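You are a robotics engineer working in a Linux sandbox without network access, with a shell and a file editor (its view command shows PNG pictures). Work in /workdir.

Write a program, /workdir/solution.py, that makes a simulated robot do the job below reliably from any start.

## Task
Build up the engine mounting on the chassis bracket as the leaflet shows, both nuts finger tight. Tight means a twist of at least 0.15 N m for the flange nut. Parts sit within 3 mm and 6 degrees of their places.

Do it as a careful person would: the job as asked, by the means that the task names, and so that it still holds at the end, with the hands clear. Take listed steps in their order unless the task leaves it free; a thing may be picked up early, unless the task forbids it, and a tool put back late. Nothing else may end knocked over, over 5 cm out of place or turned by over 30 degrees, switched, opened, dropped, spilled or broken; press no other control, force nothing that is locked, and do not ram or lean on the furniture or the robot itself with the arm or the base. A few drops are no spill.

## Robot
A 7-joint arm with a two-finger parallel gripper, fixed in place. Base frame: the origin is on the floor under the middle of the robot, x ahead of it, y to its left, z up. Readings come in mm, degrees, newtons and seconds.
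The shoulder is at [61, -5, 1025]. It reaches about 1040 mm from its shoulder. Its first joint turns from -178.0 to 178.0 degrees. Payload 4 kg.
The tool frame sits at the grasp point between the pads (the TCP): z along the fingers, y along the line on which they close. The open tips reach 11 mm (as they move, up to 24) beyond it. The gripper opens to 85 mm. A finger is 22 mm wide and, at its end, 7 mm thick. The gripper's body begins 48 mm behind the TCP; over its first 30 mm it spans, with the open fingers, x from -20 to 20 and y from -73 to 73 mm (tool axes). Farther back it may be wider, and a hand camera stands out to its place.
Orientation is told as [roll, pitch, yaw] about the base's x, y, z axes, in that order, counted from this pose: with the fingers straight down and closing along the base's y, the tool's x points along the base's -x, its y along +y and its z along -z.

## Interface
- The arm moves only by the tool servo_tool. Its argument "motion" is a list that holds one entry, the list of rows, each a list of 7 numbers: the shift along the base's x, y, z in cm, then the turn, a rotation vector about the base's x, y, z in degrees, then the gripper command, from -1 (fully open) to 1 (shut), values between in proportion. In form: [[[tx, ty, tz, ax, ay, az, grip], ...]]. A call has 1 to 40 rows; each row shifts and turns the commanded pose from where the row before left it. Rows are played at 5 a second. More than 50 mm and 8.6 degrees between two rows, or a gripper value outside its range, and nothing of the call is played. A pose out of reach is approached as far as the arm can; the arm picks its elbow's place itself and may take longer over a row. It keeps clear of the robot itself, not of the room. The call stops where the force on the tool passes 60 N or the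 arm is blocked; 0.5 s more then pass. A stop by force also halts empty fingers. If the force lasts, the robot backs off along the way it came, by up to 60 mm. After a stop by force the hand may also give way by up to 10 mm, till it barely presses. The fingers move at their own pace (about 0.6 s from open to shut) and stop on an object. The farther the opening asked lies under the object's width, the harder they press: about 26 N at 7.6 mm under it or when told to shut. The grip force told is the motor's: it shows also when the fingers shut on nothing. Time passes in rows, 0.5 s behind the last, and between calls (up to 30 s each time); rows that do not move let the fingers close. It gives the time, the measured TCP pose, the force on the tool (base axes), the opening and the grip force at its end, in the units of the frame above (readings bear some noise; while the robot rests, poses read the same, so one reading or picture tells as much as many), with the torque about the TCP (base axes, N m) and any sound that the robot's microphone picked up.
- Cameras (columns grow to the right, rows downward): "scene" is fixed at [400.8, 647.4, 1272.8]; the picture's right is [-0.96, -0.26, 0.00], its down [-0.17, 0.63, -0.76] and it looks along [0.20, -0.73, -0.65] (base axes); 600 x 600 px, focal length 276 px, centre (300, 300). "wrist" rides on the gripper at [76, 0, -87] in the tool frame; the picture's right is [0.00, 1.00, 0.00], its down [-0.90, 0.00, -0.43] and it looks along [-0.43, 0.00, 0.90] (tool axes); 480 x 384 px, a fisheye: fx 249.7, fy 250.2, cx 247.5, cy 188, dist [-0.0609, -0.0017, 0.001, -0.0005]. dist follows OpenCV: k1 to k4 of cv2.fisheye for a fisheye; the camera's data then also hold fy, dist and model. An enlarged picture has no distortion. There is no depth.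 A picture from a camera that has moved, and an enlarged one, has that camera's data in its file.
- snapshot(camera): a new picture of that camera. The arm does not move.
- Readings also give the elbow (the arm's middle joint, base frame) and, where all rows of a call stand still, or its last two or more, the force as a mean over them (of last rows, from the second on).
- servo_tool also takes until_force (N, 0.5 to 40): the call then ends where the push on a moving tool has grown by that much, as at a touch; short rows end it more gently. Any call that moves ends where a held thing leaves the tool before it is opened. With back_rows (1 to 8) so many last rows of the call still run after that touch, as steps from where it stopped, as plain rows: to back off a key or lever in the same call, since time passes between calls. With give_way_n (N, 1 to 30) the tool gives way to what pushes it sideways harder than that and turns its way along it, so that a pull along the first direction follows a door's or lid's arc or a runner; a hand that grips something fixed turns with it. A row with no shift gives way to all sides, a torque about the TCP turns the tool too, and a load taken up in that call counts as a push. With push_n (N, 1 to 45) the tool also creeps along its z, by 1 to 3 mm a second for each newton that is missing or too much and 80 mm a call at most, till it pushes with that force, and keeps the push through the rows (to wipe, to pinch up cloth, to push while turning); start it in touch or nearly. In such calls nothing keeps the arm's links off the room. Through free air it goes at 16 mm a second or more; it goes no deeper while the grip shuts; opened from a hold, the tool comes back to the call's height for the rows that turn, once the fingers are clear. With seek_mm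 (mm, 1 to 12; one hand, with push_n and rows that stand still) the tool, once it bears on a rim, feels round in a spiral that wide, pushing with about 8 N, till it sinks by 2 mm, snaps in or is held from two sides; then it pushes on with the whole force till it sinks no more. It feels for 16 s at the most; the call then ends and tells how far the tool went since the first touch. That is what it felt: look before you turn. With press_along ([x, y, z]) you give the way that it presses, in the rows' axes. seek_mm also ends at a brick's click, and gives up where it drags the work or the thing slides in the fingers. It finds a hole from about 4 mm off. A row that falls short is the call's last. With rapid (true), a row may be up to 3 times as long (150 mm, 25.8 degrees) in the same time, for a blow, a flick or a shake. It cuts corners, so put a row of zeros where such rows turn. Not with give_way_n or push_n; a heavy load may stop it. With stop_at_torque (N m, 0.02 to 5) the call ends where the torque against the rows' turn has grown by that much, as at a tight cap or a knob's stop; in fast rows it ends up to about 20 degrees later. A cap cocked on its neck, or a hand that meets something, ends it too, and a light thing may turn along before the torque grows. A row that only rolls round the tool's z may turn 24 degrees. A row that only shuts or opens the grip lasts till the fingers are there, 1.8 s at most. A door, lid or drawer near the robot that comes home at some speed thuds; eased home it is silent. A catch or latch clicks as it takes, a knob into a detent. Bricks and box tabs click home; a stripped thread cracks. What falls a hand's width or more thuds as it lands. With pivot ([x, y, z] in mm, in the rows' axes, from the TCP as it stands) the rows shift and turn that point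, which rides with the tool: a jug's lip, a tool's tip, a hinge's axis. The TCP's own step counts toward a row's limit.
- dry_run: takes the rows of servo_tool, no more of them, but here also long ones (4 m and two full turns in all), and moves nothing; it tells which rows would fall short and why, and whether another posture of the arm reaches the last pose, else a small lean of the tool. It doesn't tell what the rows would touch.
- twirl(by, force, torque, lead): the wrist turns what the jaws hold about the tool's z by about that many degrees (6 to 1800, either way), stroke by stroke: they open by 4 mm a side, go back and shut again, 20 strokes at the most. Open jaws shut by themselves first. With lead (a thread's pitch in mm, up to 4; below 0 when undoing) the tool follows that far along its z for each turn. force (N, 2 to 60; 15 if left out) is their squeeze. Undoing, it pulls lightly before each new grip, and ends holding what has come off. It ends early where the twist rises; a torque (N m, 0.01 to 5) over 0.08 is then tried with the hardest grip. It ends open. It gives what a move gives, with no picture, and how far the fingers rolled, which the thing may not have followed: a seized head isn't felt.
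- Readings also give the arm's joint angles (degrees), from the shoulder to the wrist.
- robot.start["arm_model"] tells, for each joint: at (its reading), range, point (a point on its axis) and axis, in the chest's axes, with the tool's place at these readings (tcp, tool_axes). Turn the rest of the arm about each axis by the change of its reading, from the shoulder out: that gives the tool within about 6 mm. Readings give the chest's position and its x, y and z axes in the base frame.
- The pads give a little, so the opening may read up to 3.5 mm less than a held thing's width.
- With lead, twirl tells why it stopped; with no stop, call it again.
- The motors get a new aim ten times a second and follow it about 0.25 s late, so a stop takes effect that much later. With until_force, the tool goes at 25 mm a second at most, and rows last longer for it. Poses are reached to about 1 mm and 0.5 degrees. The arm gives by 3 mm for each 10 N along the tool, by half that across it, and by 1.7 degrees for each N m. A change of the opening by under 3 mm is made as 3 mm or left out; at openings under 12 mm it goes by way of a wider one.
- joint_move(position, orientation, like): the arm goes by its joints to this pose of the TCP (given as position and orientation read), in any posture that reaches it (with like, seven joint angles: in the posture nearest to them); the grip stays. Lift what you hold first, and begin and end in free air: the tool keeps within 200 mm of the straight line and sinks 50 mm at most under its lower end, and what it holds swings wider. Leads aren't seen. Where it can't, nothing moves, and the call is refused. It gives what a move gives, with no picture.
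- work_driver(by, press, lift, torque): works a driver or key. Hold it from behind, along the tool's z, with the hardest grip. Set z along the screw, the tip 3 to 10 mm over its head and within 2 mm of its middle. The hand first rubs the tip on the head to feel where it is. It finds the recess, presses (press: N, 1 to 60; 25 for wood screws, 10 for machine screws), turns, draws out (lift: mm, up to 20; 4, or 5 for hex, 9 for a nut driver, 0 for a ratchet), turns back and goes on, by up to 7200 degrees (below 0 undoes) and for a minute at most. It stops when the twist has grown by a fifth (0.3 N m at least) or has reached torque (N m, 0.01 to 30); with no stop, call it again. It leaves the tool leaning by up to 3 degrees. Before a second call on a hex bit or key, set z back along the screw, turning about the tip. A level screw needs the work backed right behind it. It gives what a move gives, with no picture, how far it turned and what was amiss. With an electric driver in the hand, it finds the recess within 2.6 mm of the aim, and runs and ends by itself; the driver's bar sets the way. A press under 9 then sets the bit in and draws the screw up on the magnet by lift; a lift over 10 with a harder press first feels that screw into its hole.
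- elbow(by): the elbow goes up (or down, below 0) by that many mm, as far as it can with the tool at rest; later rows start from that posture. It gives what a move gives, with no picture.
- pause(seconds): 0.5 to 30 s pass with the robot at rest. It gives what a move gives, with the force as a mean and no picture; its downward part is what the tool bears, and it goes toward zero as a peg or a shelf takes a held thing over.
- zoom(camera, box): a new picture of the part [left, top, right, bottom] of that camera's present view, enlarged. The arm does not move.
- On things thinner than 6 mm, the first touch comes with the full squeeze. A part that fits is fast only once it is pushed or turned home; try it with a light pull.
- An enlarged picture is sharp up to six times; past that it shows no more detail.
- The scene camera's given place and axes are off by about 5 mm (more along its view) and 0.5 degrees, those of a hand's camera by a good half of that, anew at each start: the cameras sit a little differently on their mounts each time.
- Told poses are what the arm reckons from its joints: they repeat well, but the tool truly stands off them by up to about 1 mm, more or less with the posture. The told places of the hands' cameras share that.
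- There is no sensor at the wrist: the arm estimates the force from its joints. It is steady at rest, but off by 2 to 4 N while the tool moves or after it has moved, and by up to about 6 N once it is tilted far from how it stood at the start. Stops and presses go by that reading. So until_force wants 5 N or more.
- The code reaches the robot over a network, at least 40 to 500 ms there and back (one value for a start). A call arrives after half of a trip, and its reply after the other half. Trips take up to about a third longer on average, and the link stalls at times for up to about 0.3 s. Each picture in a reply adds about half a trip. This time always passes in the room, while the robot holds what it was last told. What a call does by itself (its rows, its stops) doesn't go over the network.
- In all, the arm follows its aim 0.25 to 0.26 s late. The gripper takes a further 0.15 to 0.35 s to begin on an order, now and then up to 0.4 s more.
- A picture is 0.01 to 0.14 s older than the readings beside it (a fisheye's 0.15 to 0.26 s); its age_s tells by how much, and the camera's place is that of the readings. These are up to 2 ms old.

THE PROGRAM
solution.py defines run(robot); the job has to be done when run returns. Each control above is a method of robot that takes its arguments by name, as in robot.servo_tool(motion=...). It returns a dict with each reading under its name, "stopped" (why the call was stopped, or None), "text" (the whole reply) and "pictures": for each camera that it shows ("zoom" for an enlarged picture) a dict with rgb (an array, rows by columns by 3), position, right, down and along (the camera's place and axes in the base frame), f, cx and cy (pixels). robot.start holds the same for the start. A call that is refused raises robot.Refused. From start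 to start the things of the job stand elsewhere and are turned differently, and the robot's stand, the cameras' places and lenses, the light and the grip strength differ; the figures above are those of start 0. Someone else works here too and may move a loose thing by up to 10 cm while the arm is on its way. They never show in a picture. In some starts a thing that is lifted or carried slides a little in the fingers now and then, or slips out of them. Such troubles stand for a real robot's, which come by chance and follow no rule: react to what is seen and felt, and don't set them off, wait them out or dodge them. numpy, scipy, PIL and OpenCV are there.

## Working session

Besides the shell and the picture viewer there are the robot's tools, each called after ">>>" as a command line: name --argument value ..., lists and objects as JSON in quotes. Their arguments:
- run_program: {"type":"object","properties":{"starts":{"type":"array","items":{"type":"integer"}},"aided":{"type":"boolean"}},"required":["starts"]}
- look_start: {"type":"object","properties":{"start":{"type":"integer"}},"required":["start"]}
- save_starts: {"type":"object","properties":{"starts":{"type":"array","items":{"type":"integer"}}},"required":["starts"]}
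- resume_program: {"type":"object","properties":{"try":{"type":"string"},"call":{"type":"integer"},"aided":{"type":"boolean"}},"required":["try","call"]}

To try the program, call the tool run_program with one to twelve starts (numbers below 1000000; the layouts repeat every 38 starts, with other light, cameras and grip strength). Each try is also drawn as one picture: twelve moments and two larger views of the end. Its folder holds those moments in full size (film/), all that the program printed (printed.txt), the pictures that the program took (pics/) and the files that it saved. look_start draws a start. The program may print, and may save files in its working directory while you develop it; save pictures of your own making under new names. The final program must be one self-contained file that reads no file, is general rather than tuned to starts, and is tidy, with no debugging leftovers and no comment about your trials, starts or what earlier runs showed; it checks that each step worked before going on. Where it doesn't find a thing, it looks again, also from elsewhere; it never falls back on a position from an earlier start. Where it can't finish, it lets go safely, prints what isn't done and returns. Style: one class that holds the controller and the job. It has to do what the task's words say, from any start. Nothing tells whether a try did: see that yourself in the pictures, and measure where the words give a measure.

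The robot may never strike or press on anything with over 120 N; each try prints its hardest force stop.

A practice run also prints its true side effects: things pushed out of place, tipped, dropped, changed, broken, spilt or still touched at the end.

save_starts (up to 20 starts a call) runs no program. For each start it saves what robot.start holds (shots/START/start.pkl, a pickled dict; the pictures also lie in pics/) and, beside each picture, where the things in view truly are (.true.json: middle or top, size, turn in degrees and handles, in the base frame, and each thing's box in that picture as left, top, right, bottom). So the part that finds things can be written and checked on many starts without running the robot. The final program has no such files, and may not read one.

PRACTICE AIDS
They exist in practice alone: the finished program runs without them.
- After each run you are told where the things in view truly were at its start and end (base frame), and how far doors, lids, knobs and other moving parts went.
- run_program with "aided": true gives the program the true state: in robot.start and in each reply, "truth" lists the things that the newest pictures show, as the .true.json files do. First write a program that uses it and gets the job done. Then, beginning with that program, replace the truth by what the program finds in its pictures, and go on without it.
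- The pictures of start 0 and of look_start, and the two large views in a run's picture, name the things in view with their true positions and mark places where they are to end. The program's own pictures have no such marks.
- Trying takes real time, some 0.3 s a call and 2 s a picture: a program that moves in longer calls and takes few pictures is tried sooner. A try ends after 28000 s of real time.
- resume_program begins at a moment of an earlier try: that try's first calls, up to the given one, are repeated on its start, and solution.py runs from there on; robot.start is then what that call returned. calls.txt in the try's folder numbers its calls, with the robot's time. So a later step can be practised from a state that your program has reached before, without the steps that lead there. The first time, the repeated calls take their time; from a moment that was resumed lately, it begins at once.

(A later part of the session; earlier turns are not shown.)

```bash
cd /workdir; sed -n 420,800p src/core.py
```

```text
                                  loss="cauchy", f_scale=scale).x
        self.mount_error, self.level = guess[:6], guess[6]
        for picture in pictures:
            self.place_camera(picture)

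    # ---- models

    @staticmethod
    def circle(radius, height, x=0.0):
        turn = np.linspace(0, 2 * np.pi, int(16 + 2 * radius), endpoint=False)
        c, s = np.cos(turn), np.sin(turn)
        return np.c_[x + radius * c, radius * s, height + 0 * c, -s, c, 0 * c]

    @staticmethod
    def line(start, end):
        run = np.subtract(end, start)
        points = np.linspace(start, end, int(np.linalg.norm(run) / 1.5) + 3)[1:-1]
        return np.c_[points, np.tile(run / np.linalg.norm(run), (len(points), 1))]

    @staticmethod
    def solid(kind, points):
        x, y, z = np.moveaxis(points, -1, 0)
        if kind == "foot":
            off = abs(x) - SPAN / 2
            plate = (np.hypot(np.maximum(off, 0), y) < FOOT_END) & (np.hypot(off, y) > FOOT_HOLE) & (z < FOOT_PLATE)
            return (plate | (abs(points) < LUG).all(-1)) & (z > 0)
        section = np.zeros((640, 320), np.uint8)
        cv2.fillPoly(section, [np.round(10 * np.array(PROFILES[kind]) + (0, 10)).astype(np.int32)], 1)
        section = cv2.erode(section, np.ones((5, 5), np.uint8))
        return section[np.clip(10 * z + 10, 0, 639).astype(int), np.clip(10 * np.hypot(x, y), 0, 319).astype(int)] > 0

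    def creases(self, kind, eye):
        if kind == "foot":
            found = []
            for side in (-1, 1):
                rim = self.circle(FOOT_END, FOOT_PLATE, side * SPAN / 2)
                found += [self.circle(FOOT_HOLE, z, side * SPAN / 2) for z in (0, FOOT_PLATE)]
                found += [rim[abs(rim[:, 0]) > SPAN / 2],
                          self.line(*[(x, side * FOOT_END, FOOT_PLATE) for x in (-SPAN / 2, SPAN / 2)])[::2],
                          self.line(LUG * (-1, side, 1), LUG * (1, side, 1)),
                          self.line(LUG * (side, -1, 1), LUG * (side, 1, 1))]
            return np.concatenate(found)
        profile = PROFILES[kind]
        found = [self.circle(r, z) for r, z in profile if r > 0]
        if kind == "nut":
            return np.concatenate(found[:4] + found[6:])
        for (r0, z0), (r1, z1) in zip(profile, profile[1:]):
            if z1 - z0 > 11 and np.hypot(*eye[:2]) > 2 * r0:
                for side in (-1, 1):
                    out = flat(bearing(eye) + side * np.degrees(np.arccos(r0 / np.hypot(*eye[:2]))))
                    found.append(self.line(r0 * out + z0 * UP, r1 * out + z1 * UP))
        return np.concatenate(found)

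    def outline(self, part):
        return part.place + self.creases(part.kind, UP)[::3, :3] @ part.axes.T

    @staticmethod
    def behind_fingers(picture, points):
        place, axes, width = picture["hand"]
        eye, points = (picture["eye"] - place) @ axes, (points - place) @ axes
        hidden = np.zeros(len(points), bool)
        for x in (12.0, 0.0, -12.0):
            share = (eye[0] - x) / np.maximum(eye[0] - points[:, 0], 1e-3)
            _, y, z = (eye + share[:, None] * (points - eye)).T
            hidden |= (share < 1) & (z < fingertip(width) + 1) & ((abs(y) > width / 2 - 1) | (z < -46))
        return hidden

    @staticmethod
    def project(picture, points):
        seen = (points - picture["eye"]) @ picture["axes"] @ picture["K"].T
        return seen[..., :2] / np.maximum(seen[..., 2:], 1e-3)

    def visible_creases(self, kind, place, axes, picture):
        creases = self.creases(kind, (picture["eye"] - place) @ axes)
        points = place + creases[:, :3] @ axes.T
        sight = picture["eye"] - points
        sight /= np.linalg.norm(sight, axis=1, keepdims=True)
        rays = points[:, None] + np.geomspace(0.5, 80, 50)[:, None] * sight[:, None]
        hidden = self.behind_fingers(picture, points)
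        for other in [Part(kind, place, axes)] + self.built + self.studs * (kind != "stud"):
            if apart(other.place, place) < 70:
                hidden |= self.solid(other.kind, (rays - other.place) @ np.linalg.inv(other.axes).T).any(1)
        pixels = self.project(picture, points)
        keep = ~hidden & ((pixels > 3) & (pixels < np.array(picture["rgb"].shape[1::-1]) - 4)).all(1)
        dx, dy = (self.project(picture, points + creases[:, 3:] @ axes.T * 0.1) - pixels).T
        normals = 2 * np.arctan2(dx, -dy)[keep]
        return creases[keep, :3], np.c_[np.cos(normals), np.sin(normals)]

    def fit(self, part, pictures, shifts, turns=()):
        ways = np.array([(*way, 0, 0, 0) for way in shifts] + [(0, 0, 0, *way) for way in turns])
        random = np.random.default_rng(0)
        mean, spread = np.zeros(len(ways)), np.eye(len(ways))
        pivot = KINDS[part.kind].height / 2 * UP if part.kind in KINDS else UP

        def poses(amounts):
            steps = amounts @ ways
            axes = Rotation.from_rotvec(steps[..., 3:], degrees=True).as_matrix() @ part.axes
            return part.place + steps[..., :3] + (part.axes - axes) @ pivot, axes

        def scores(amounts, views):
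            places, axes = poses(amounts)
            total = np.zeros(len(amounts))
            for picture, field, points, normals in views:
                pixels = self.project(picture, places[:, None] + points @ axes.transpose(0, 2, 1))
                total += (cv2.remap(field, pixels.astype(np.float32), None, cv2.INTER_LINEAR) * normals).sum((1, 2))
            return total / max(sum(len(view[2]) for view in views), 40)

        def viewed(blur, power):
            views = []
            for picture in pictures:
                points, normals = self.visible_creases(part.kind, *poses(mean), picture)
                if len(points) > 10:
                    detail = picture["K"][0, 0] / np.linalg.norm(part.place - picture["eye"])
                    image = cv2.GaussianBlur(self.shades(picture), (0, 0), 0.12 * detail)
                    field = self.edges(image, 0.028 / np.sqrt(detail), power)
                    views.append((picture, cv2.GaussianBlur(field, (0, 0), blur * detail), points, normals))
            return views

        for blur, power, draws, rounds in ((0.6, 1.0, 150 * len(ways), 4), (0.1, 0.75, 60 * len(ways), 9)):
            views = viewed(blur, power)
            for _ in range(rounds):
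                amounts = np.r_[random.multivariate_normal(mean, spread, draws), [mean]]
                merit = scores(amounts, views) * (1 - 0.006 * np.minimum((amounts ** 2).sum(1), 25))
                best = amounts[np.argsort(-merit)[:draws // 10]]
                mean, spread = best[:len(best) // 3].mean(0), 1.5 * np.cov(best.T) + 1e-6 * np.eye(len(ways))
            mean, spread = best[0], spread + 0.005 * np.eye(len(ways))
        return Part(part.kind, *poses(mean), float(scores(mean[None], viewed(0.1, 1.0))[0]))

    def fit_standing(self, part, pictures, doubt):
        turns = [doubt * UP] if part.kind == "foot" or 45 < part.tilt < 135 else ()
        return self.fit(part, pictures, doubt * EYE[:2], turns)

    # ---- obstacles

    def stereo_points(self, left, right):
        eye, base = left[0]["eye"], right[0]["eye"] - left[0]["eye"]
        height = eye[2] - self.level
        scale = 370 / height
        grid = self.grid(eye + 0.35 * height * flat(bearing(base) + 90), np.array([1.6, 0.95]) * height, scale,
                         bearing(base))
        sides = []
        for pictures in (left, right):
            image, mask = np.zeros(grid[2][::-1] + (3,), np.uint8), np.zeros(grid[2][::-1], np.uint8)
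            for picture in pictures[::-1]:
                shades = np.clip((self.shades(picture) - 2.7) * 87, 0, 255).astype(np.uint8)
                tile, seen = self.rectify(picture, shades, self.level, grid)
                image[seen > 0], mask = tile[seen > 0], mask | seen
            sides.append((image, cv2.erode(mask, np.ones((9, 9), np.uint8))))
        matcher = cv2.StereoSGBM_create(-40, 112, 5, 400, 3200, 1, 31, 12, 120, 1, cv2.STEREO_SGBM_MODE_HH4)
        shift = matcher.compute(sides[0][0], sides[1][0]) / 16.0
        rows, columns = np.nonzero((shift > -4) & (sides[0][1] > 0))
        shift = shift[rows, columns]
        both = sides[1][1][rows, np.clip(columns - shift, 0, grid[2][0] - 1).astype(int)] > 0
        shift -= np.median(np.r_[shift[both & (shift < 1.2)], 0])
        feet = np.c_[np.c_[columns, rows, np.ones_like(rows)] @ grid[0].T, np.full(len(rows), self.level)]
        return (feet + (shift / (shift + np.hypot(*base[:2]) * scale))[:, None] * (eye - feet))[both]

    def cells(self, points):
        cells = np.round((points[..., :2] - self.middle[:2]) / 2).astype(int) + len(self.relief) // 2
        return tuple(np.moveaxis(np.clip(cells, 0, len(self.relief) - 1), -1, 0)[::-1])

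    def map_relief(self, left, right):
        points = self.stereo_points(left, right)
        fresh = np.full_like(self.relief, -99.0)
        np.maximum.at(fresh, self.cells(points), points[:, 2] - self.level)
        fresh = cv2.medianBlur(fresh, 3)
        tall = (self.relief > 60) & (fresh > 10)
        self.relief = np.where(tall, np.maximum(self.relief, fresh), np.where(fresh > -99, fresh, self.relief))

    def relief_at(self, points, margin):
        disc = cv2.getStructuringElement(cv2.MORPH_ELLIPSE, (int(margin) // 2 * 2 + 1,) * 2)
        return cv2.dilate(self.relief, disc)[self.cells(points)]

    def stamp(self, points, height, margin=0):
        hull = cv2.convexHull(np.c_[self.cells(points)[::-1]].astype(np.int32))
        cv2.fillConvexPoly(self.relief, hull, float(height))
        if margin:
            cv2.polylines(self.relief, [hull], True, float(height), margin)

    def stamp_part(self, part):
        points = self.outline(part)
        heights = points[:, 2] - self.level
        if part.kind == "foot":
            lug = heights > heights.max() - 15
            self.stamp(points, heights[~lug].max())
            self.stamp(points[lug], heights.max(), 2)
        else:
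            self.stamp(points, heights.max(), 3 * (part.kind in ("stud", "sleeve")))

    def stamp_assembly(self):
        bracket = self.seat("foot", 0, 0)
        for half, height in (((102, 61), FLANGE), ((100, 40), DECK)):
            corners = [(x * half[0], y * half[1], 0) for x in (-1, 1) for y in (-1, 1)]
            self.stamp(bracket.place + corners @ bracket.axes.T, height)
        for part in self.built + self.studs:
            self.stamp_part(part)

    @staticmethod
    @lru_cache
    def hand_points(width):
        tip, inner = fingertip(width), width / 2
        boxes = [(-20, 20, -73, 73, -45), (-56, 46, -46, 46, -76), (40, 102, -26, 26, -74), (-48, 48, -48, 48, -140)]
        for side in (-1, 1):
            boxes += [(-11, 11, side * inner, side * (inner + 7), tip),
                      (-16, 16, side * inner, side * (inner + 22), tip - 30)]
        points = []
        for x0, x1, y0, y1, z in boxes:
            gap = 5 if z > -30 else 12
            xs, ys = (np.linspace(a, b, int(round(abs(b - a)) / gap) + 2) for a, b in ((x0, x1), (y0, y1)))
            points += [(x, y, z) for x in xs for y in ys]
            points += [(x, y, z - up) for x in (x0, x1) for y in ys[::2] for up in (15, 35, 60, 90)[:2 + 2 * (z < -70)]]
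        return np.array(points)

    def headroom(self, points):
        return (self.level + 12 + np.maximum(self.relief_at(points, 18), 14) - points[..., 2]).max(-1)

    def room(self, points):
        heights = points[..., 2] - self.level
        room = 0
        for margin in (0, 2, 4, 6, 8, 10, 12, 14):
            relief = self.relief_at(points, margin)
            room = room + 2 * (heights > np.where(relief < 5.5, -1, relief + margin / 2)).all(-1)
        return room - 2

    # ---- finding things

    def find_bracket(self):
        eye = np.r_[(self.shoulder + 400 * flat(self.azimuth(self.aim)))[:2], self.aim[2] + 150]
        visited = []
        for attempt in range(10):
            heading = self.azimuth(eye)
            pictures = [picture for side in (25, -25)
                        for picture in self.sweep(eye + side * flat(heading + 90), heading, 18.0)]
            level = self.rough_level(pictures)
            goal = self.shoulder + 550 * flat(self.azimuth(self.position) + 30 * (attempt + 1) * (-1) ** attempt)
            if level is not None:
                self.level = level
                score, angle, spot = self.best_bracket(pictures, eye + 100 * flat(heading))
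                if score > 0.5 and abs(wrap(self.azimuth(spot) - heading)) < 15 or score > 0.62:
                    self.middle, self.lengthwise = np.r_[spot, level], angle
                    return
                if score > 0.3 and all(apart(spot, other) > 80 for other in visited):
                    goal = spot
            visited.append(goal)
            eye[:2] = (self.shoulder + np.clip(apart(goal, self.shoulder) - 70, 330, 560) * flat(self.azimuth(goal)))[:2]
        raise Stuck("the bracket was not found")

    def best_bracket(self, pictures, around):
        grid = self.grid(around, 600, 0.5)
        flanges, deck = (self.edge_field(pictures, self.level + height, grid) for height in (FLANGE - 2, DECK))
        found = []
        for angle in np.arange(0, 180, 2.0):
            score = (0.7 * self.box_score(deck, (99.5, 39.5), angle, 0.5, 2)
                     + 0.3 * self.box_score(flanges, (99.5, 60), angle, 0.5, 0))
            found += [(value, angle, spot) for value, spot in self.peaks(score, grid, -1, 1, 1)]
        return max(found, key=lambda entry: entry[0])

    def survey(self):
        inward = self.lengthwise + 90
        inward += 180 * (abs(wrap(inward - self.azimuth(self.middle))) > 90)
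        self.inward, self.sideways = flat(inward), flat(inward + 90)
        stands = [(self.middle + u * self.sideways + n * self.inward, 370, slant)
                  for u, n, slant in ((-20, -50, 0), (-190, -50, 0), (-190, 150, 22), (90, 150, 22), (150, -50, 0))]
        pairs = [self.stereo(*stand) for stand in stands]
        self.views = list(zip(stands, pairs))
        low = []
        for heading in (inward + 90, inward - 90):
            self.travel(self.middle + 260 * UP, self.hand_axes(heading))
            low += self.sweep(self.middle + 240 * UP + 76 * flat(heading), heading, 0)
            self.move(self.middle + 260 * UP, rest=0)
        pictures = [picture for pair in pairs for side in pair for picture in side]
        self.calibrate(pictures + low)
        self.middle[2] = self.level
        self.studs = [self.fit(Part("stud", self.middle + side * SPAN / 2 * self.sideways + DECK * UP, EYE),
                               low + pictures[:6], 4 * EYE[:2]) for side in (-1, 1)]
        if abs(apart(self.studs[0].place, self.studs[1].place) - SPAN) > 2:
            raise Stuck("the studs were not found")
        for number in (2, 3, 4, 1, 0):
            self.map_relief(*pairs[number])
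        self.stamp_assembly()
        self.parts = self.detect(pictures, self.grid(self.middle, (540, 300), 1.0, inward + 90))

    def detect(self, pictures, grid):
        fields = {height: self.edge_field(pictures, self.level + height, grid) for height in (3, 8, 14, 21, 44)}
        found = []
        for name, kind in KINDS.items():
            score = np.mean([self.ring_score(fields[height], radius) for radius, height in kind.rings], axis=0)
            spots = [np.r_[spot, self.level] for _, spot in self.peaks(score, grid, 0.42, 20, 6)]
            guesses = [Part(name, spot, EYE) for spot in spots]
            if name == "foot":
                guesses = [Part(name, (a + b) / 2, spin(UP, bearing(b - a))) for a, b in combinations(spots, 2)
                           if abs(apart(a, b) - SPAN) < 4]
            for guess in guesses:
                showing = [p for p in pictures if (abs(self.project(p, guess.place + 10 * UP) - 240) < 235).all()]
                showing.sort(key=lambda p: apart(p["eye"], guess.place))
                if name == "foot" or abs(self.relief_at(guess.place, kind.radius) - kind.height) < 14:
                    found.append(self.fit_standing(guess, showing[:4], 1.0))
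        found = [part for part in found if part.score > KINDS[part.kind].least]
        parts = []
        for part in sorted(found, key=lambda p: -p.score - KINDS[p.kind].favour - KINDS[p.kind].radius / 50):
            if all(apart(part.place, other.place) > KINDS[other.kind].radius for other in parts):
                parts.append(part)
        return parts

    def scan(self, stand):
        self.unflip_wrist()
        spot, (left, right) = stand[0], self.stereo(*stand)
        self.raise_elbow()
        self.map_relief(left, right)
        found = self.detect(left + right, self.grid(spot, (300, 170), 1.0, self.azimuth(spot) + 90))
        self.parts = found + [part for part in self.parts if apart(part.place, spot) > 90
                              and all(apart(part.place, other.place) > 15 for other in found)]
        for part in self.parts:
            if part.kind == "sleeve":
                self.stamp_part(part)
        self.stamp_assembly()
        return found, (left, right)

    def look_for(self, name):
        def trust(part):
            return part.score - 0.3 * sum(apart(part.place, spot) < 10 for spot in self.misses)

        stops = [self.middle + u * self.sideways + n * self.inward
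                 for u, n in ((0, -60), (-250, -60), (-460, -100), (-460, 120), (-200, 130), (100, 130), (270, 0))]
        while True:
            known = [part for part in self.parts if part.kind == name and trust(part) > 0]
            if known:
                spot = max(known, key=trust).place
            elif stops:
                spot = stops.pop(0)
            else:
                raise Stuck(f"no {name} was found")
            found, _ = self.scan((np.r_[spot[:2], self.level], 330, 0))
            near = [part for part in found if part.kind == name and apart(part.place, spot) < 130 and trust(part) > 0]
            if near:
                return max(near, key=trust)

    def changes(self, before, after, reach):
        eye, base = after[0][0]["eye"], after[1][0]["eye"] - after[0][0]["eye"]
        grid = self.grid(eye, (520, 260), 1.0, bearing(base))
        sides = []
        for pictures in zip(before, after):
            fresh = np.zeros(grid[2][::-1], np.float32)
            for tiles in zip(*pictures):
                (old, seen), (new, shown) = (self.rectify(tile, self.shades(tile), self.level, grid) for tile in tiles)
                old, new = (np.sqrt(np.linalg.norm(self.edges(image, 0, 0), axis=2)) for image in (old, new))
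                gain = np.clip(12 * (new - 1.3 * cv2.dilate(old, None) - 0.02), 0, 1)
                fresh = np.maximum(fresh, gain * cv2.erode(seen & shown, None))
            sides.append(cv2.GaussianBlur(fresh, (0, 0), 0.8))
        overlaps = np.array([sides[0] * np.roll(sides[1], shift, axis=1) for shift in range(13)])
        marked = (overlaps.max(0) > 0.2).astype(np.uint8)
        count, labels = cv2.connectedComponents(cv2.dilate(marked, np.ones((reach, reach), np.uint8)))
        found = []
        self.debug = sides
        for label in range(1, count):
            rows, columns = np.nonzero((labels == label) & (marked > 0))
            weights = overlaps[:, rows, columns].sum(1)
            spot = np.r_[grid[0] @ (*cv2.minEnclosingCircle(np.c_[columns, rows].astype(np.int32))[0], 1), self.level]
            share = np.argmax(weights) / (np.argmax(weights) + np.hypot(*base[:2]))
            found.append((weights.max(), spot + share * (eye - spot)))
        found.sort(key=lambda entry: -entry[0])
        return [(spot, weight) for weight, spot in found[:5] if weight > 12]

    def views_of(self, spot, radius):
        self.unflip_wrist()
        heading, pictures = self.azimuth(spot), []
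        self.opening = 85.0
        for across, back in ((0, 10), (120, 30), (0, 140), (-120, 30), (0, -110), (120, 140), (-120, 140), (0, 230)):
            axes = self.hand_axes(heading, np.clip(12 + back / 8, 0, 40))
            point = spot + across * flat(heading + 90) - back * flat(heading) + 250 * UP - axes @ self.mount
            point[2] += max(0, self.headroom(point + self.hand_points(self.opening) @ axes.T))
            if len(pictures) < 4 and self.reachable(point, axes):
                self.travel(point, axes)
                pictures.append(self.close_up(spot, radius))
        return pictures

    def examine(self, name, spot):
        kind = KINDS[name]
        pictures = self.views_of(spot, 110 if name == "foot" else np.hypot(kind.radius, kind.height / 2) + 25)
        return self.find_pose(name, spot, pictures) if pictures else Part(name, spot, EYE)
```

```bash
cd /workdir; sed -n 800,1142p src/core.py
```

```text
    def find_pose(self, name, spot, pictures):
        kind = KINDS[name]
        if name == "foot":
            doubt, attitudes = 14, [spin(UP, heading) for heading in range(0, 180, 6)]
        else:
            doubt = 7
            attitudes = [spin(UP, heading) @ spin(EYE[1], tilt) for tilt in np.linspace(0, 180, 9)[:5 if name == "sleeve" else 9]
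                         for heading in np.linspace(0, 360, int(1 + 16 * np.sin(np.radians(tilt))), endpoint=False)]
        found = [self.fit(Part(name, spot - kind.height / 2 * axes[:, 2], axes), pictures[:1], doubt * EYE[:2], [4 * UP])
                 for axes in attitudes]
        ray = (pictures[0]["eye"] - spot) / np.linalg.norm(pictures[0]["eye"] - spot)
        for keep, doubt in ((10, 1.0), (3, 0.4)):
            found.sort(key=lambda part: -part.score)
            found = [self.fit(part, pictures, doubt * np.array([EYE[0], EYE[1], 7 * ray]),
                              8 * doubt * part.axes.T[:3 if name == "foot" else 2]) for part in found[:keep]]
        best = max(found, key=lambda part: part.score)
        return best.upended() if name == "sleeve" and best.tilt > 90 else best

    def suspects(self, name, near):
        yield from [spot for spot in self.hints if apart(spot, near) < 20]
        order = sorted(self.views[1:], key=lambda view: apart(view[0][0], near))
        for stand, before in self.views[:1] + order:
            spots = [spot for spot, _ in self.changes(before, self.scan(stand)[1], 41 if name == "foot" else 13)]
            yield from sorted(spots, key=lambda spot: apart(spot, near))
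            yield from self.hints

    def find_fallen(self, name, near):
        tried = []
        for spot in self.suspects(name, near):
            if all(np.linalg.norm(spot - other) > 12 for other in tried):
                tried.append(spot)
                part = self.examine(name, spot)
                if part.score > 0.55 and all(np.linalg.norm(part.centre - other.centre) > 4 for other in self.built):
                    self.scan((np.r_[part.centre[:2], self.level], 330, 0))
                    return part
        return self.look_for(name)

    # ---- picking

    def grasp_pose(self, stand, tips, width, heading, lean=0.0):
        axes = self.hand_axes(heading, lean)
        corner = 8 * np.sign(lean) * min(abs(lean) / 15, 1) * (tips < 6)
        lowest = 8 * np.sin(np.radians(abs(lean))) + corner * np.sin(np.radians(-lean))
        point = (tips + lowest) * UP - axes @ (-corner, 0, fingertip(width))
        return stand.place + stand.axes @ point, stand.axes @ axes

    def grips(self, part):
        kind = KINDS[part.kind]
        if part.kind == "foot":
            return [(part, kind.tips, kind.width, heading) for heading in (0, 180)]
        if not 45 < part.tilt < 135:
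            return [(part.upended() if part.tilt > 90 else part, kind.tips, kind.width, heading) for heading in range(0, 360, 10)]
        stand = Part(part.kind, np.r_[part.centre[:2], self.outline(part)[:, 2].min()], spin(UP, bearing(part.axes[:, 2])))
        return [(stand, tips, width, heading) for tips in ((2.5, 5.5) if kind.radius < 20 else (12,))
                for width, heading in ((kind.width, 0), (kind.height, 90), (kind.width, 180), (kind.height, 270))]

    def righting(self, name, axis):
        axis = -axis if name == "sleeve" and axis[2] > 0 else axis
        lean = np.clip(np.degrees(np.arctan2(axis[0], -axis[2])), -42, 50)
        return lean, np.degrees(np.arccos(np.clip(self.hand_axes(0, lean)[2] @ axis, -1, 1)))

    def plan_grasp(self, part):
        outline, radial = self.outline(part), self.azimuth(part.place)
        self.stamp(outline, outline[:, 2].min() - self.level - 2, 6)
        for other in self.parts:
            if 15 < apart(other.place, part.place) < 130 and other.score > 0.7:
                self.stamp_part(other)
        self.stamp_assembly()
        leans = (0, 5, 10, 15, 20, 26, 33, 40, -5, -10, -15, -20, -26) + (48, 55) * (part.tilt > 45)
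        plans = []
        for (stand, tips, width, heading), lean, gap in product(self.grips(part), leans, (16, 9)):
            point, axes = self.grasp_pose(stand, tips, width, heading, lean)
            cost = 0.9 * abs(lean) + 4 * (lean != 0)
            if part.tilt > 45:
                cost = 0.6 * self.righting(part.kind, part.axes[:, 2] @ axes)[1] + 0.1 * abs(lean) + tips
            cost += sum(apart(point, there) < 15 and 12 * max(np.trace(axes.T @ turned) - 2, 0) for there, turned in self.tried)
            if axes[2, 2] < -0.55 and axes[2, 0] > -0.6:
                body = np.r_[self.hand_points(width + gap), self.hand_points(width)]
                plans.append((cost - gap / 3, point, axes, body, width, gap))
        return self.choose(plans)

    def choose(self, plans):
        costs, points, axes, bodies = (np.array(entries) for entries in list(zip(*plans))[:4])
        bodies = points[:, None] + bodies @ axes.transpose(0, 2, 1)
        rooms, rises = self.room(bodies), np.maximum(self.headroom(bodies), 100)
        twists = np.array([abs(wrap(self.heading(turned) - self.azimuth(point))) for point, turned in zip(points, axes)])
        allowed = ((rooms >= 0) & (twists <= 140) & self.reachable(points, axes)
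                   & self.reachable(points + rises[:, None] * UP, axes))
        merits = np.where(allowed, 3 * np.minimum(rooms, 8) + rooms - costs - 0.02 * twists, -np.inf)
        return plans[np.argmax(merits)] if allowed.any() else None

    def look_at(self, part):
        kind = KINDS[part.kind]
        radius = 85 if part.kind == "foot" else np.hypot(kind.radius, kind.height / 2) + 10
        return [self.close_up(part.centre, radius)]

    def pick(self, part):
        plan = self.plan_grasp(part)
        if not plan:
            return False
        _, point, axes, _, self.gauge, gap = plan
        self.tried.append((point, axes))
        self.opening = self.gauge + gap
        rise = self.outline(part)[:, 2].max() + 25 - (point + self.hand_points(self.gauge) @ axes.T)[:, 2].min()
        if not self.travel(point + rise * UP, axes):
            return False
        seen = self.fit_standing(part, self.look_at(part), 2.0)
        if seen.score < 0.5 * part.score:
            return False
        turn = seen.axes @ part.axes.T
        point, axes = seen.place + turn @ (point - part.place), turn @ axes
        self.move(np.r_[point[:2], self.aim[2] - 10], axes, rest=1)
        if self.move(point, pace=5, until_force=9):
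            self.settle(point)
            self.jaws(self.gauge - 5 if "rubber" in part.kind else 0)
            if self.holding:
                self.held = self.in_hand(self.fit_standing(self.squeezed(seen), self.look_at(seen), 1.0))
                self.parts = [other for other in self.parts if apart(other.place, seen.place) > 15]
                self.origin = self.aim, self.aim_axes
                if abs(seen.place[2] - self.level) < 1:
                    self.spots.append(seen.place)
                self.move(self.aim + 15 * UP, pace=8, rest=1)
                return True
            self.jaws(self.gauge + gap)
        self.move(self.aim + 50 * UP)
        return False

    def squeezed(self, part):
        ratio = min((self.width + 0.6) / self.gauge, 1.0) if "rubber" in part.kind else 1.0
        across = self.axes[:, 1]
        return Part(part.kind, part.place, (EYE + (ratio - 1) * np.outer(across, across)) @ part.axes)

    def in_hand(self, part):
        left, _, right = np.linalg.svd(part.axes)
        return Part(part.kind, (part.place - self.position) @ self.axes, self.axes.T @ left @ right, part.score)

    def in_room(self, part):
        return Part(part.kind, self.position + self.axes @ part.place, self.axes @ part.axes, part.score)

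    @property
    def holding(self):
        return self.reading["grip_force"] > 1.5 and abs(self.width - self.gauge) < 7

    def stand_up(self):
        self.move(self.aim + 10 * UP)
        self.check_held()
        held = self.held
        best = self.righting(held.kind, held.axes[:, 2])[0] * (abs(held.axes[1, 2]) < 0.7)
        body = np.r_[self.outline(held), self.hand_points(self.width + 13)]
        plans = []
        for spot in self.spots:
            crowding = 0.05 * self.relief_at(spot, 90)
            for twist, share in product(range(-135, 136, 15), (1.0, 0.85, 0.7, 0.5, 0.0)):
                axes = self.hand_axes(self.azimuth(spot) + twist, share * best)
                point = np.r_[(spot - axes @ held.centre)[:2], self.level - (body @ axes.T)[:, 2].min()]
                outward = axes @ held.axes[:, 2] @ flat(self.azimuth(spot))
                plans.append(((1 - share) * abs(best) + 4 * outward + crowding, point, axes, body))
        plan = self.choose(plans) if plans else None
        if plan:
            self.origin = plan[1:3]
        self.set_down()

    def set_down(self):
        point, axes = self.origin
        self.travel(point + 15 * UP, axes)
        self.move(point - 3 * UP, pace=2, until_force=6)
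        self.hints = [self.in_room(self.held).centre]
        self.let_go()

    def check_held(self):
        part = self.squeezed(self.in_room(self.held))
        pictures = self.look_at(part)
        x, y, _ = self.axes.T
        ray = part.centre - pictures[0]["eye"]
        ray /= np.linalg.norm(ray)
        fits = []
        for doubt in (1.0, 2.0, 3.5):
            fits.append(self.fit(part, pictures, [1.5 * doubt * np.cross(ray, y), 0.3 * y, 1.2 * doubt * ray],
                                 [0.7 * x, 2.5 * doubt * y]))
            fits[-1].score -= 0.03 * (doubt - 1)
            if fits[-1].score > 0.7:
                break
        best = max(fits, key=lambda found: found.score)
        if best.score > 0.4:
            self.held = self.in_hand(best)
        return best.score > 0.4

    # ---- placing

    def seat(self, name, number, height):
        line = self.studs[1].place - self.studs[0].place
        middle = self.studs[0].place + line / 2 if name == "foot" else self.studs[number].place
        return Part(name, np.r_[middle[:2], self.level + height], spin(UP, bearing(line)))

    def stud_heading(self):
        heading = bearing(self.studs[1].place - self.studs[0].place)
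        return heading + 180 * (abs(wrap(heading - self.azimuth(self.middle))) > 90)

    def holding_pose(self, goal, heading):
        axes = self.hand_axes(heading)
        axes = Rotation.align_vectors([UP], [axes @ self.held.axes[:, 2]])[0].as_matrix() @ axes
        return goal - axes @ self.held.place, axes

    def plan_placing(self, goal):
        along = self.stud_heading()
        body = self.hand_points(self.width + 13)
        body = body[body[:, 2] < fingertip(self.width) - 25]
        plan = self.choose([(abs(turn) / 15, *self.holding_pose(goal, along + turn), body, along + turn)
                            for turn in range(-180, 180, 180 if self.held.kind == "foot" else 15)])
        return plan[-1] if plan else along

    def put_on(self, number):
        name = self.held.kind
        rest = STUD_END if name == "nut" else KINDS[name].seat
        hover = self.seat(name, number, STUD_TOP + 7).place
        heading = self.plan_placing(self.seat(name, number, rest).place)
        for attempt in range(3):
            if attempt and name != "foot":
                self.travel(*self.holding_pose(hover + 20 * UP - (KINDS[name].radius + 22) * flat(heading), heading))
                self.sight_stud(number)
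                hover = self.seat(name, number, STUD_TOP + 7).place
            if not (self.travel(*self.holding_pose(hover, heading)) and self.line_up(hover, heading)):
                return False
            top = self.aim
            self.move(top - (STUD_TOP + 12 - rest) * UP, pace=3, until_force=9)
            gap = self.in_room(self.held).place[2] - self.level - rest
            self.note("gap", gap, self.reading["force"], self.reading["stopped"])
            if gap < 2.8 or "rubber" in name and gap + rest < SLEEVE_TOP + 1.5:
                self.let_go()
                return True
            self.move(top + 8 * UP, pace=6, until_force=15)
        return False

    def line_up(self, hover, heading):
        for _ in range(3):
            if not self.check_held():
                return False
            point, axes = self.holding_pose(hover, heading)
            if apart(point, self.position) < 0.45 and abs(point[2] - self.position[2]) < 3:
                break
            self.settle(point, axes)
        return True

    def sight_stud(self, number):
        end = self.close_up(self.seat("stud", number, STUD_TOP - 6).place, 20)
        self.studs[number] = self.fit(self.studs[number], [end], 1.5 * EYE[:2])

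    def let_go(self):
        self.held = None
        self.jaws(self.width + 13)
        self.move(np.r_[self.aim[:2], max(self.aim[2] + 25, self.level + 125)], pace=15, rest=1)

    def sits(self, name, number, height):
        part = self.seat(name, number, height)
        self.opening = 70
        self.travel(self.seat(name, number, 135).place, self.hand_axes(self.stud_heading()))
        found = self.fit(part, self.look_at(part), [0.5 * EYE[0], 0.5 * EYE[1], 1.5 * UP])
        return found.score > 0.45 and apart(found.place, part.place) < 2.5 and abs(found.place - part.place)[2] < 3.5

    def twirl(self, number, height, by, torque):
        self.opening = KINDS["nut"].width + 13
        stand = Part("nut", self.seat("nut", number, height).place, EYE)
        point, axes = self.grasp_pose(stand, KINDS["nut"].tips, KINDS["nut"].width, self.stud_heading())
        self.move(point + 15 * UP, axes)
        self.move(point, pace=5, until_force=9)
        self.settle(point)
        self.reading = self.robot.twirl(by=by, lead=PITCH, force=15, torque=torque)
        self.aim, self.aim_axes, self.opening = self.position, self.axes, self.width
        rolled, tight = abs(self.reading["fingers rolled"]), "torque" in (self.reading["stopped"] or "")
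        self.note("twirl", point[2] - self.position[2], self.reading["stopped"], rolled, self.width)
        self.move(self.aim + 15 * UP, pace=8, rest=1)
        return rolled, tight

    def tighten(self, number):
        seat, height = KINDS["nut"].seat, STUD_END
        for torque in (0.3, 0.3, 0.3, 0.3, 0.25, 0.25, 0.22, 0.22):
            rolled, tight = self.twirl(number, height, 720, torque)
            height = max(height - PITCH * rolled / 360, seat)
            if tight and self.sits("nut", number, seat):
                if self.twirl(number, seat, 120, 0.22)[1]:
                    return
        raise Stuck("the nut did not come tight")

    def note(self, *values):
        pass

    def build_in(self, name, number):
        height = STUD_END if name == "nut" else KINDS[name].seat
        goal, lost = self.seat(name, number, height), None
        for _ in range(12):
            part = self.look_for(name) if lost is None else self.find_fallen(name, lost)
            if np.linalg.norm(part.centre - goal.centre) < 2.5 and part.tilt < 5:
                break
            self.hints = [part.centre]
            try:
                if not self.pick(part):
                    self.misses.append(part.place)
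                    lost = None if lost is None else part.centre
                    continue
                if part.tilt > 45 or not self.put_on(number):
                    self.stand_up()
                    lost = self.hints[0]
                    continue
            except Dropped:
                self.held = None
                self.note("DROPPED", name, self.position - self.middle)
            lost = self.position
            if apart(lost, goal.place) < 60 and self.sits(name, number, height):
                break
        else:
            raise Stuck(f"the {name} could not be put in")
        if name == "nut":
            self.tighten(number)
        self.built.append(self.seat(name, number, KINDS[name].seat))
        self.stamp_assembly()
        if name not in ("foot", "nut"):
            self.sight_stud(number)
        self.views[0] = self.views[0][0], self.stereo(*self.views[0][0])

    def stand_back(self):
        if self.held:
            with suppress(Dropped):
                self.set_down()
            self.held = None
        self.opening = max(self.opening, self.width)
        self.move(np.r_[self.aim[:2], max(self.aim[2], self.level + 200)], pace=20)

    def job(self):
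        steps = [(name, number) for name in KINDS for number in range(1 if name == "foot" else 2)]
        try:
            self.find_bracket()
            self.survey()
            while steps:
                self.build_in(*steps[0])
                steps.pop(0)
            self.note("DONE")
        except (Stuck, self.robot.Refused) as reason:
            self.note("FAIL", str(reason))
            print(f"Stopped, as {reason}. Not done:", ", ".join(f"{name} {number + 1}" for name, number in steps))
        self.stand_back()
```

```bash
cd /workdir; cat src/dbg.py; cat exp/build_lib.py exp/b1.py exp/drop_lib.py; cat dev/res.py dev/an.py dev/p.sh dev/ed.py; ls runs
```

```text
import sys, pickle, time, traceback, copy, base64
np.set_printoptions(suppress=True, linewidth=200, precision=2)


USUAL = {"stopped", "time", "position", "orientation", "force", "mean force", "ft_torque", "gripper_width", "grip_force", "joint angles", "elbow",
         "chest position", "chest axes", "fingers rolled", "strokes", "taken", "text", "pictures", "truth"}


class Counted:
    def __init__(self, robot):
        self.inner, self.start, self.Refused, self.calls = robot, robot.start, robot.Refused, 0

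    def __getattr__(self, name):
        method = getattr(self.inner, name)

        def call(**k):
            self.calls += 1
            r = method(**k)
            extra = {a: b for a, b in r.items() if a not in USUAL and not any(w in a for w in ("joints allow", "times; it has", "stopped in row"))}
            if extra:
                print("[extra]", name, extra)
            return r
        return call


class Debug(Fitter):
    shots, fits, scans, states = [], [], [], {}

    def snapshot_state(self, label):
        state = {k: copy.deepcopy(v) for k, v in vars(self).items() if k not in ("robot", "reading", "relief", "parts", "studs", "held", "built", "views", "put_on")}
        state["lens"] = {k: (v[..., :0] if k == "rgb" else v) for k, v in self.lens.items()}
        state["relief"] = cv2.imencode(".png", np.clip(self.relief, 0, 255).astype(np.uint8))[1].tobytes()
        for k in ("parts", "studs", "built"):
            state[k] = [copy.deepcopy(vars(p)) for p in getattr(self, k)]
        state["held"] = copy.deepcopy(vars(self.held)) if self.held else None
        self.states[self.robot.calls] = state
        self.note("STATE", self.robot.calls, label)

    def put_on(self, number):
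        self.snapshot_state("before put_on " + self.held.kind)
        return super().put_on(number)

    def look_for(self, kind):
        self.snapshot_state("look_for " + kind)
        return super().look_for(kind)

    def sits(self, *a):
        r = super().sits(*a)
        self.note("sits", *a, r)
        return r

    summary = []

    def note(self, *values):
        if values[0] in ("DONE", "DROPPED", "FAIL") or values[0] == "gap" and values[1] > 2.8 or values[0] == "sits" and not values[-1]:
            self.summary.append(" ".join(str(np.round(v)) if isinstance(v, (float, np.ndarray)) else str(v) for v in values[:3 - (values[0] == "gap")]))
        print(f"[{self.reading['time']:.0f}]", *[np.round(v, 2) if isinstance(v, (float, np.ndarray)) else v for v in values])

    def play(self, poses, rest, **options):
        ok = super().play(poses, rest, **options)
        if not ok and not (options.get("until_force") and "as much as was asked" in str(self.reading["stopped"])):
            self.note("  short", poses[-1][0], self.position, self.reading["stopped"], self.reading["joint angles"], self.reading["force"])
        return ok

    def jaws(self, opening):
        super().jaws(opening)
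        self.note("  jaws", opening, self.width, self.reading["grip_force"], self.reading["force"])

    def best_bracket(self, pictures, around):
        r = super().best_bracket(pictures, around)
        self.note("bracket", self.level, *r)
        return r

    def survey(self):
        super().survey()
        self.note("level", self.level, self.mount_error, *[(s.place.round(1).tolist(), round(s.score, 2)) for s in self.studs])

    def detect(self, pictures, grid):
        r = super().detect(pictures, grid)
        self.note("detect", " ".join(f"{p.kind.replace(' ', '_')}({(p.place - self.middle) @ self.sideways:.0f},{(p.place - self.middle) @ self.inward:.0f}){p.score:.2f}" for p in r))
        return r

    def stereo(self, *a, **k):
        r = super().stereo(*a, **k)
        self.scans.append(r)
        return r

    def plan_grasp(self, part):
        r = super().plan_grasp(part)
        if not r:
            self.note("FAIL no plan", part.kind, part.place, part.tilt)
            return r
        self.note("plan", part.kind, part.place, "tilt", part.tilt, "reach", round(apart(part.place, self.shoulder)), "twist", round(wrap(self.heading(r[2]) - self.azimuth(part.place))),
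                  (round(float(np.degrees(np.arcsin(r[2][2, 0])))), *r[4:]))
        return r

    exams, diffs = [], []

    def truth(self, name):
        word = {"c": "cup washer", "r": "rubber cushion", "s": "sleeve", "n": "flange nut", "f": "engine arm"}[name[0]]
        return [{k: v for k, v in t.items() if k not in ("box", "size")} for t in self.robot.snapshot(camera="wrist").get("truth", []) if word in str(t.get("name"))] if "truth" in self.robot.start or "truth" in self.reading else []

    def find_pose(self, name, spot, pictures):
        self.quiet, t = True, time.time()
        r = super().find_pose(name, spot, pictures)
        self.quiet = False
        truth = []
        self.note(f"exam{len(self.exams)}", name, spot, "->", r.centre, "tilt", r.tilt, "score", r.score, "cpu", time.time() - t, *[t for t in truth if apart(t["centre"], r.centre) < 60])
        self.exams.append((name, spot, pictures, vars(r), truth, len(self.built)))
        return r

    def changes(self, before, after, reach):
        r = super().changes(before, after, reach)
        self.note(f"changes{len(self.diffs)}", *[np.r_[a, b].round() for a, b in r])
        self.diffs.append((before, after))
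        self.debug = None
        return r

    def set_down(self):
        self.note("set_down", self.origin[0], "lean", np.degrees(np.arcsin(self.origin[1][2, 0])), "tilt", np.degrees(np.arccos(np.clip((self.origin[1] @ self.held.axes)[2, 2], -1, 1))))
        super().set_down()

    quiet = False

    def plan_placing(self, goal):
        r = super().plan_placing(goal)
        self.note("placing", wrap(r - self.stud_heading()), "lean", np.degrees(np.arccos(np.clip(-self.held.axes[2, 2], -1, 1))))
        return r

    def route(self, point, axes, pace):
        r = super().route(point, axes, pace)
        if self.held and len(r[0]) > 4:
            mid = r[0][len(r[0]) // 2] - r[0][0]
            self.note("  route", len(r[0]), "bow", mid @ flat(bearing(point - self.aim) + 90), "top", r[0][:, 2].max() - self.level)
        return r

    def unflip_wrist(self):
        if self.flipped:
            self.note("unflip", self.reading["joint angles"])
        super().unflip_wrist()

    def close_up(self, point, radius):
        p = super().close_up(point, radius)
        p["close"] = True
        return p

    def fit(self, part, pictures, shifts, turns=()):
        r = super().fit(part, pictures, shifts, turns)
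        if pictures and pictures[0].get("close") and not self.quiet:
            pictures[0]["built"] = len(self.built)
            turn = Rotation.from_matrix(r.axes @ part.axes.T).as_rotvec(degrees=True)
            self.note(f"  fit{len(self.fits)}", part.kind, r.score, "shift", (r.place - part.place) @ self.axes, "turn", turn @ self.axes, "w", self.width)
            self.fits.append((vars(part), vars(r), pictures, np.array(shifts), np.array(turns)))
        return r

    def save(self):
        pickle.dump(self.states, open("states.pkl", "wb"))
        state = {k: v for k, v in vars(self).items() if k not in ("robot", "lens", "reading", "views", "put_on")}
        for k in ("parts", "studs", "built"):
            state[k] = [vars(p) for p in state.get(k, [])]
        state["held"] = vars(self.held) if self.held else None
        pickle.dump(dict(fits=self.fits, scans=self.scans, state=state, exams=self.exams, diffs=self.diffs), open("log.pkl", "wb"))


def run(robot):
    f = Debug(Counted(robot))
    try:
        f.job()
    except Exception:
        print("[FAIL]", traceback.format_exc().strip().splitlines()[-1] if isinstance(sys.exc_info()[1], Stuck) else traceback.format_exc())
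        f.summary.append(repr(sys.exc_info()[1]))
    print(" " * 2500)
    print(f.summary)
    f.save()
def build(f, steps):
    stands = [(f.middle + a * f.sideways + b * f.inward, 370, slant) for a, b, slant in ((-20, -50, 0), (-190, -50, 0), (-190, 150, 22), (90, 150, 22), (150, -50, 0))]
    f.views = [(s, f.stereo(*s)) for s in stands]
    real = f.put_on
    for name, number, drop in steps:
        todo = [drop] if drop else []

        def put_on(n):
            if todo:
                u, v, h = todo.pop()
                f.note("TRIAL", name, number, u, v, h)
                f.travel(*f.holding_pose(f.seat(name, number, h).place + u * f.sideways + v * f.inward, f.stud_heading()))
                f.snapshot_state("before drop")
                f.jaws(f.width + 25)
            return real(n)
        f.put_on = put_on
        try:
            f.build_in(name, number)
            f.summary.append(f"ok {name} {number}")
        except Stuck as e:
            f.note("FAIL", str(e))
            break
    f.stand_back()
    print(" " * 2500)
    print(f.summary)
def build(f, steps):
    stands = [(f.middle + a * f.sideways + b * f.inward, 370, slant) for a, b, slant in ((-20, -50, 0), (-190, -50, 0), (-190, 150, 22), (90, 150, 22), (150, -50, 0))]
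    f.views = [(s, f.stereo(*s)) for s in stands]
    real = f.put_on
    for name, number, drop in steps:
        todo = [drop] if drop else []

        def put_on(n):
            if todo:
                u, v, h = todo.pop()
                f.note("TRIAL", name, number, u, v, h)
                f.travel(*f.holding_pose(f.seat(name, number, h).place + u * f.sideways + v * f.inward, f.stud_heading()))
                f.snapshot_state("before drop")
                f.jaws(f.width + 25)
            return real(n)
        f.put_on = put_on
        try:
            f.build_in(name, number)
            f.summary.append(f"ok {name} {number}")
        except Stuck as e:
            f.note("FAIL", str(e))
            break
    f.stand_back()
    print(" " * 2500)
    print(f.summary)


def experiment(f):
    build(f, [("sleeve", 0, (18, -12, 100)), ("sleeve", 1, (-40, -38, 70)), ("rubber up", 0, (-10, -14, 100)), ("rubber up", 1, (30, -30, 100)), ("foot", 0, (5, -25, 100))])
def trial(f, name, u, n, height, lean, twist=0):
    f.note("TRIAL", name, u, n, height, lean)
    if not f.views:
        stands = [(f.middle + a * f.sideways + b * f.inward, 370, slant) for a, b, slant in ((-20, -50, 0), (-190, -50, 0), (-190, 150, 22), (90, 150, 22), (150, -50, 0))]
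        f.views = [(s, f.stereo(*s)) for s in stands]
    f.views[0] = f.views[0][0], f.stereo(*f.views[0][0])
    try:
        for _ in range(3):
            part = f.look_for(name)
            f.hints = [part.centre]
            if f.pick(part):
                break
            f.misses.append(part.place)
        home = f.spots[-1]
        spot = f.middle + u * f.sideways + n * f.inward + height * UP
        axes = f.hand_axes(f.azimuth(spot) + twist, lean)
        f.travel(spot - axes @ f.held.centre, axes)
        f.held = None
        f.jaws(f.width + 30)
    except Dropped:
        f.note("DROPPED", name, f.position - f.middle)
        f.held = None
    lost = f.position
    steps = []
    try:
        for _ in range(7):
            part = f.find_fallen(name, lost)
            steps.append(round(part.tilt))
            f.hints = [part.centre]
            try:
                if not f.pick(part):
                    lost = part.centre
                    steps.append("miss")
                    continue
                if part.tilt > 45:
                    f.stand_up()
                    lost = f.hints[0]
                    continue
                f.move(f.aim + 10 * UP)
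                f.check_held()
                f.origin = f.holding_pose(home, f.azimuth(home))
                f.set_down()
                f.parts.append(Part(name, home, EYE, 0.9))
                f.summary.append(f"ok {name} {steps}")
                return
            except Dropped:
                f.note("DROPPED", name, f.position - f.middle)
                f.held, lost = None, f.position
        f.summary.append(f"too many {name} {steps}")
    except Stuck as e:
        f.note("FAIL", str(e))
"""res.py RUN CALL experiment.py : solution.py that restores the state and runs experiment(f)"""
import sys,pickle,base64,zlib
run,call,exp=sys.argv[1],int(sys.argv[2]),sys.argv[3]
st=pickle.load(open(f'/workdir/runs/{run}/states.pkl','rb'))[call]
b=base64.b64encode(zlib.compress(pickle.dumps(st))).decode()
src=open('/workdir/src/core.py').read()+open('/workdir/src/dbg.py').read()+'\n\n'+open(exp).read()+f'''

STATE = "{b}"


def run(robot):
    import zlib
    st = pickle.loads(zlib.decompress(base64.b64decode(STATE)))
    f = Debug.__new__(Debug)
    vars(f).update(dict(views=[], spots=[], hints=[], misses=[], tried=[], origin=None, gauge=0.0))
    vars(f).update(st)
    f.robot, f.reading = Counted(robot), robot.start
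    f.robot.calls = {call}
    f.relief = cv2.imdecode(np.frombuffer(st["relief"], np.uint8), 0).astype(np.float32)
    f.parts, f.studs, f.built = ([Part(**p) for p in st[k]] for k in ("parts", "studs", "built"))
    f.held = Part(**st["held"]) if st["held"] else None
    try:
        experiment(f)
    except Exception:
        traceback.print_exc()
    f.save()
'''
open('/workdir/solution.py','w').write(src)
import sys,re,glob,collections,numpy as np
for run in sorted(sum((glob.glob(f'/workdir/runs/{a}*') for a in sys.argv[1:]),[])):
    L=[l.rstrip() for l in open(run+'/printed.txt') if l.startswith('[')]
    print('==',run.split('/')[-1], 'grip',max([float(l.split()[4]) for l in L if ' jaws 0 ' in l] or [0]), 'plans',sum('] plan' in l for l in L),'scans',sum('] detect' in l for l in L), 'bracket',[l.split()[3] for l in L if '] bracket' in l])
    for l in L:
        l=re.sub(r'stopped in row (\d+): the force on the tool changed.*tool got',r'STOP\1',l); l=re.sub(' +',' ',l)
        m=re.search(r'fit\d+ ([a-z ]+) ([-\d.]+) shift \[(.*?)\] turn \[(.*?)\]',l)
        show=False
        if m:
            sh=np.array(m[3].split(),float); tu=np.array(m[4].split(),float)
            show=float(m[2])<0.5 or np.linalg.norm(sh)>2.2 or np.linalg.norm(tu)>2.5
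        elif '] gap' in l: show=not -2<float(l.split()[2])<2
        elif '] plan' in l: show=abs(float(re.search(r'\((-?[\d.]+),',l)[1]))>20
        elif '] twirl' in l: show=False
        elif "] placing" in l: show=abs(float(l.split()[2]))>1
        elif any(w in l for w in ('short','DROPPED','unflip','FAIL','False','extra')): show='elbow' not in l
        if show: print('  ',l[:190])
    print('   twirl',' | '.join(' '.join([l.split()[2],'T' if 'torque' in l else 'None' if ' None ' in l else l.split(None,3)[3][:90],re.search(r'(?:None|for) ([-\d.]+)',l)[1] if re.search(r'(?:None|for) ([-\d.]+)',l) else '']) for l in L if '] twirl' in l))
#!/bin/bash
grep '^\[\|Stuck\|Error' /workdir/runs/$1/printed.txt | grep -v "STATE\|elbow" | sed 's/stopped in row \([0-9]*\): the force on the tool changed.*tool got/STOP\1/; s/; the commanded pose is now the measured one//; s/  */ /g; s/turn \[-\?0\. -\?0\. -\?0\.\]//' | cut -c1-${2:-200}
class Ed:
    def __init__(self,p): self.p=p; self.s=open(p).read()
    def rep(self,a,b):
        assert self.s.count(a)==1,(self.s.count(a),a)
        self.s=self.s.replace(a,b)
    def between(self,a,b,new):
        assert self.s.count(a)==1,(self.s.count(a),a)
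        i=self.s.index(a); j=self.s.index(b,i+1) if b else len(self.s)
        self.s=self.s[:i]+new+self.s[j:]
    def save(self): open(self.p,'w').write(self.s)
001_start0
003_start0
004_start3
005_start0
006_start0
007_start0
008_start0
009_start0
009_start1
009_start11
009_start12
009_start14
009_start15
009_start19
009_start2
009_start3
009_start4
009_start5
009_start6
010_start0
010_start1
010_start11
010_start12
010_start14
010_start15
010_start19
010_start2
010_start3
010_start4
010_start5
010_start6
011_start0
012_start0
012_start2
012_start3
013_start2
014_start2
015_start2
017_start0
017_start1
017_start3
018_start1
019_start11
019_start3
019_start4
019_start5
019_start6
019_start7
020_start0
020_start1
020_start10
020_start12
020_start13
020_start2
020_start8
020_start9
021_start10
022_start10
023_start2
024_start10
```

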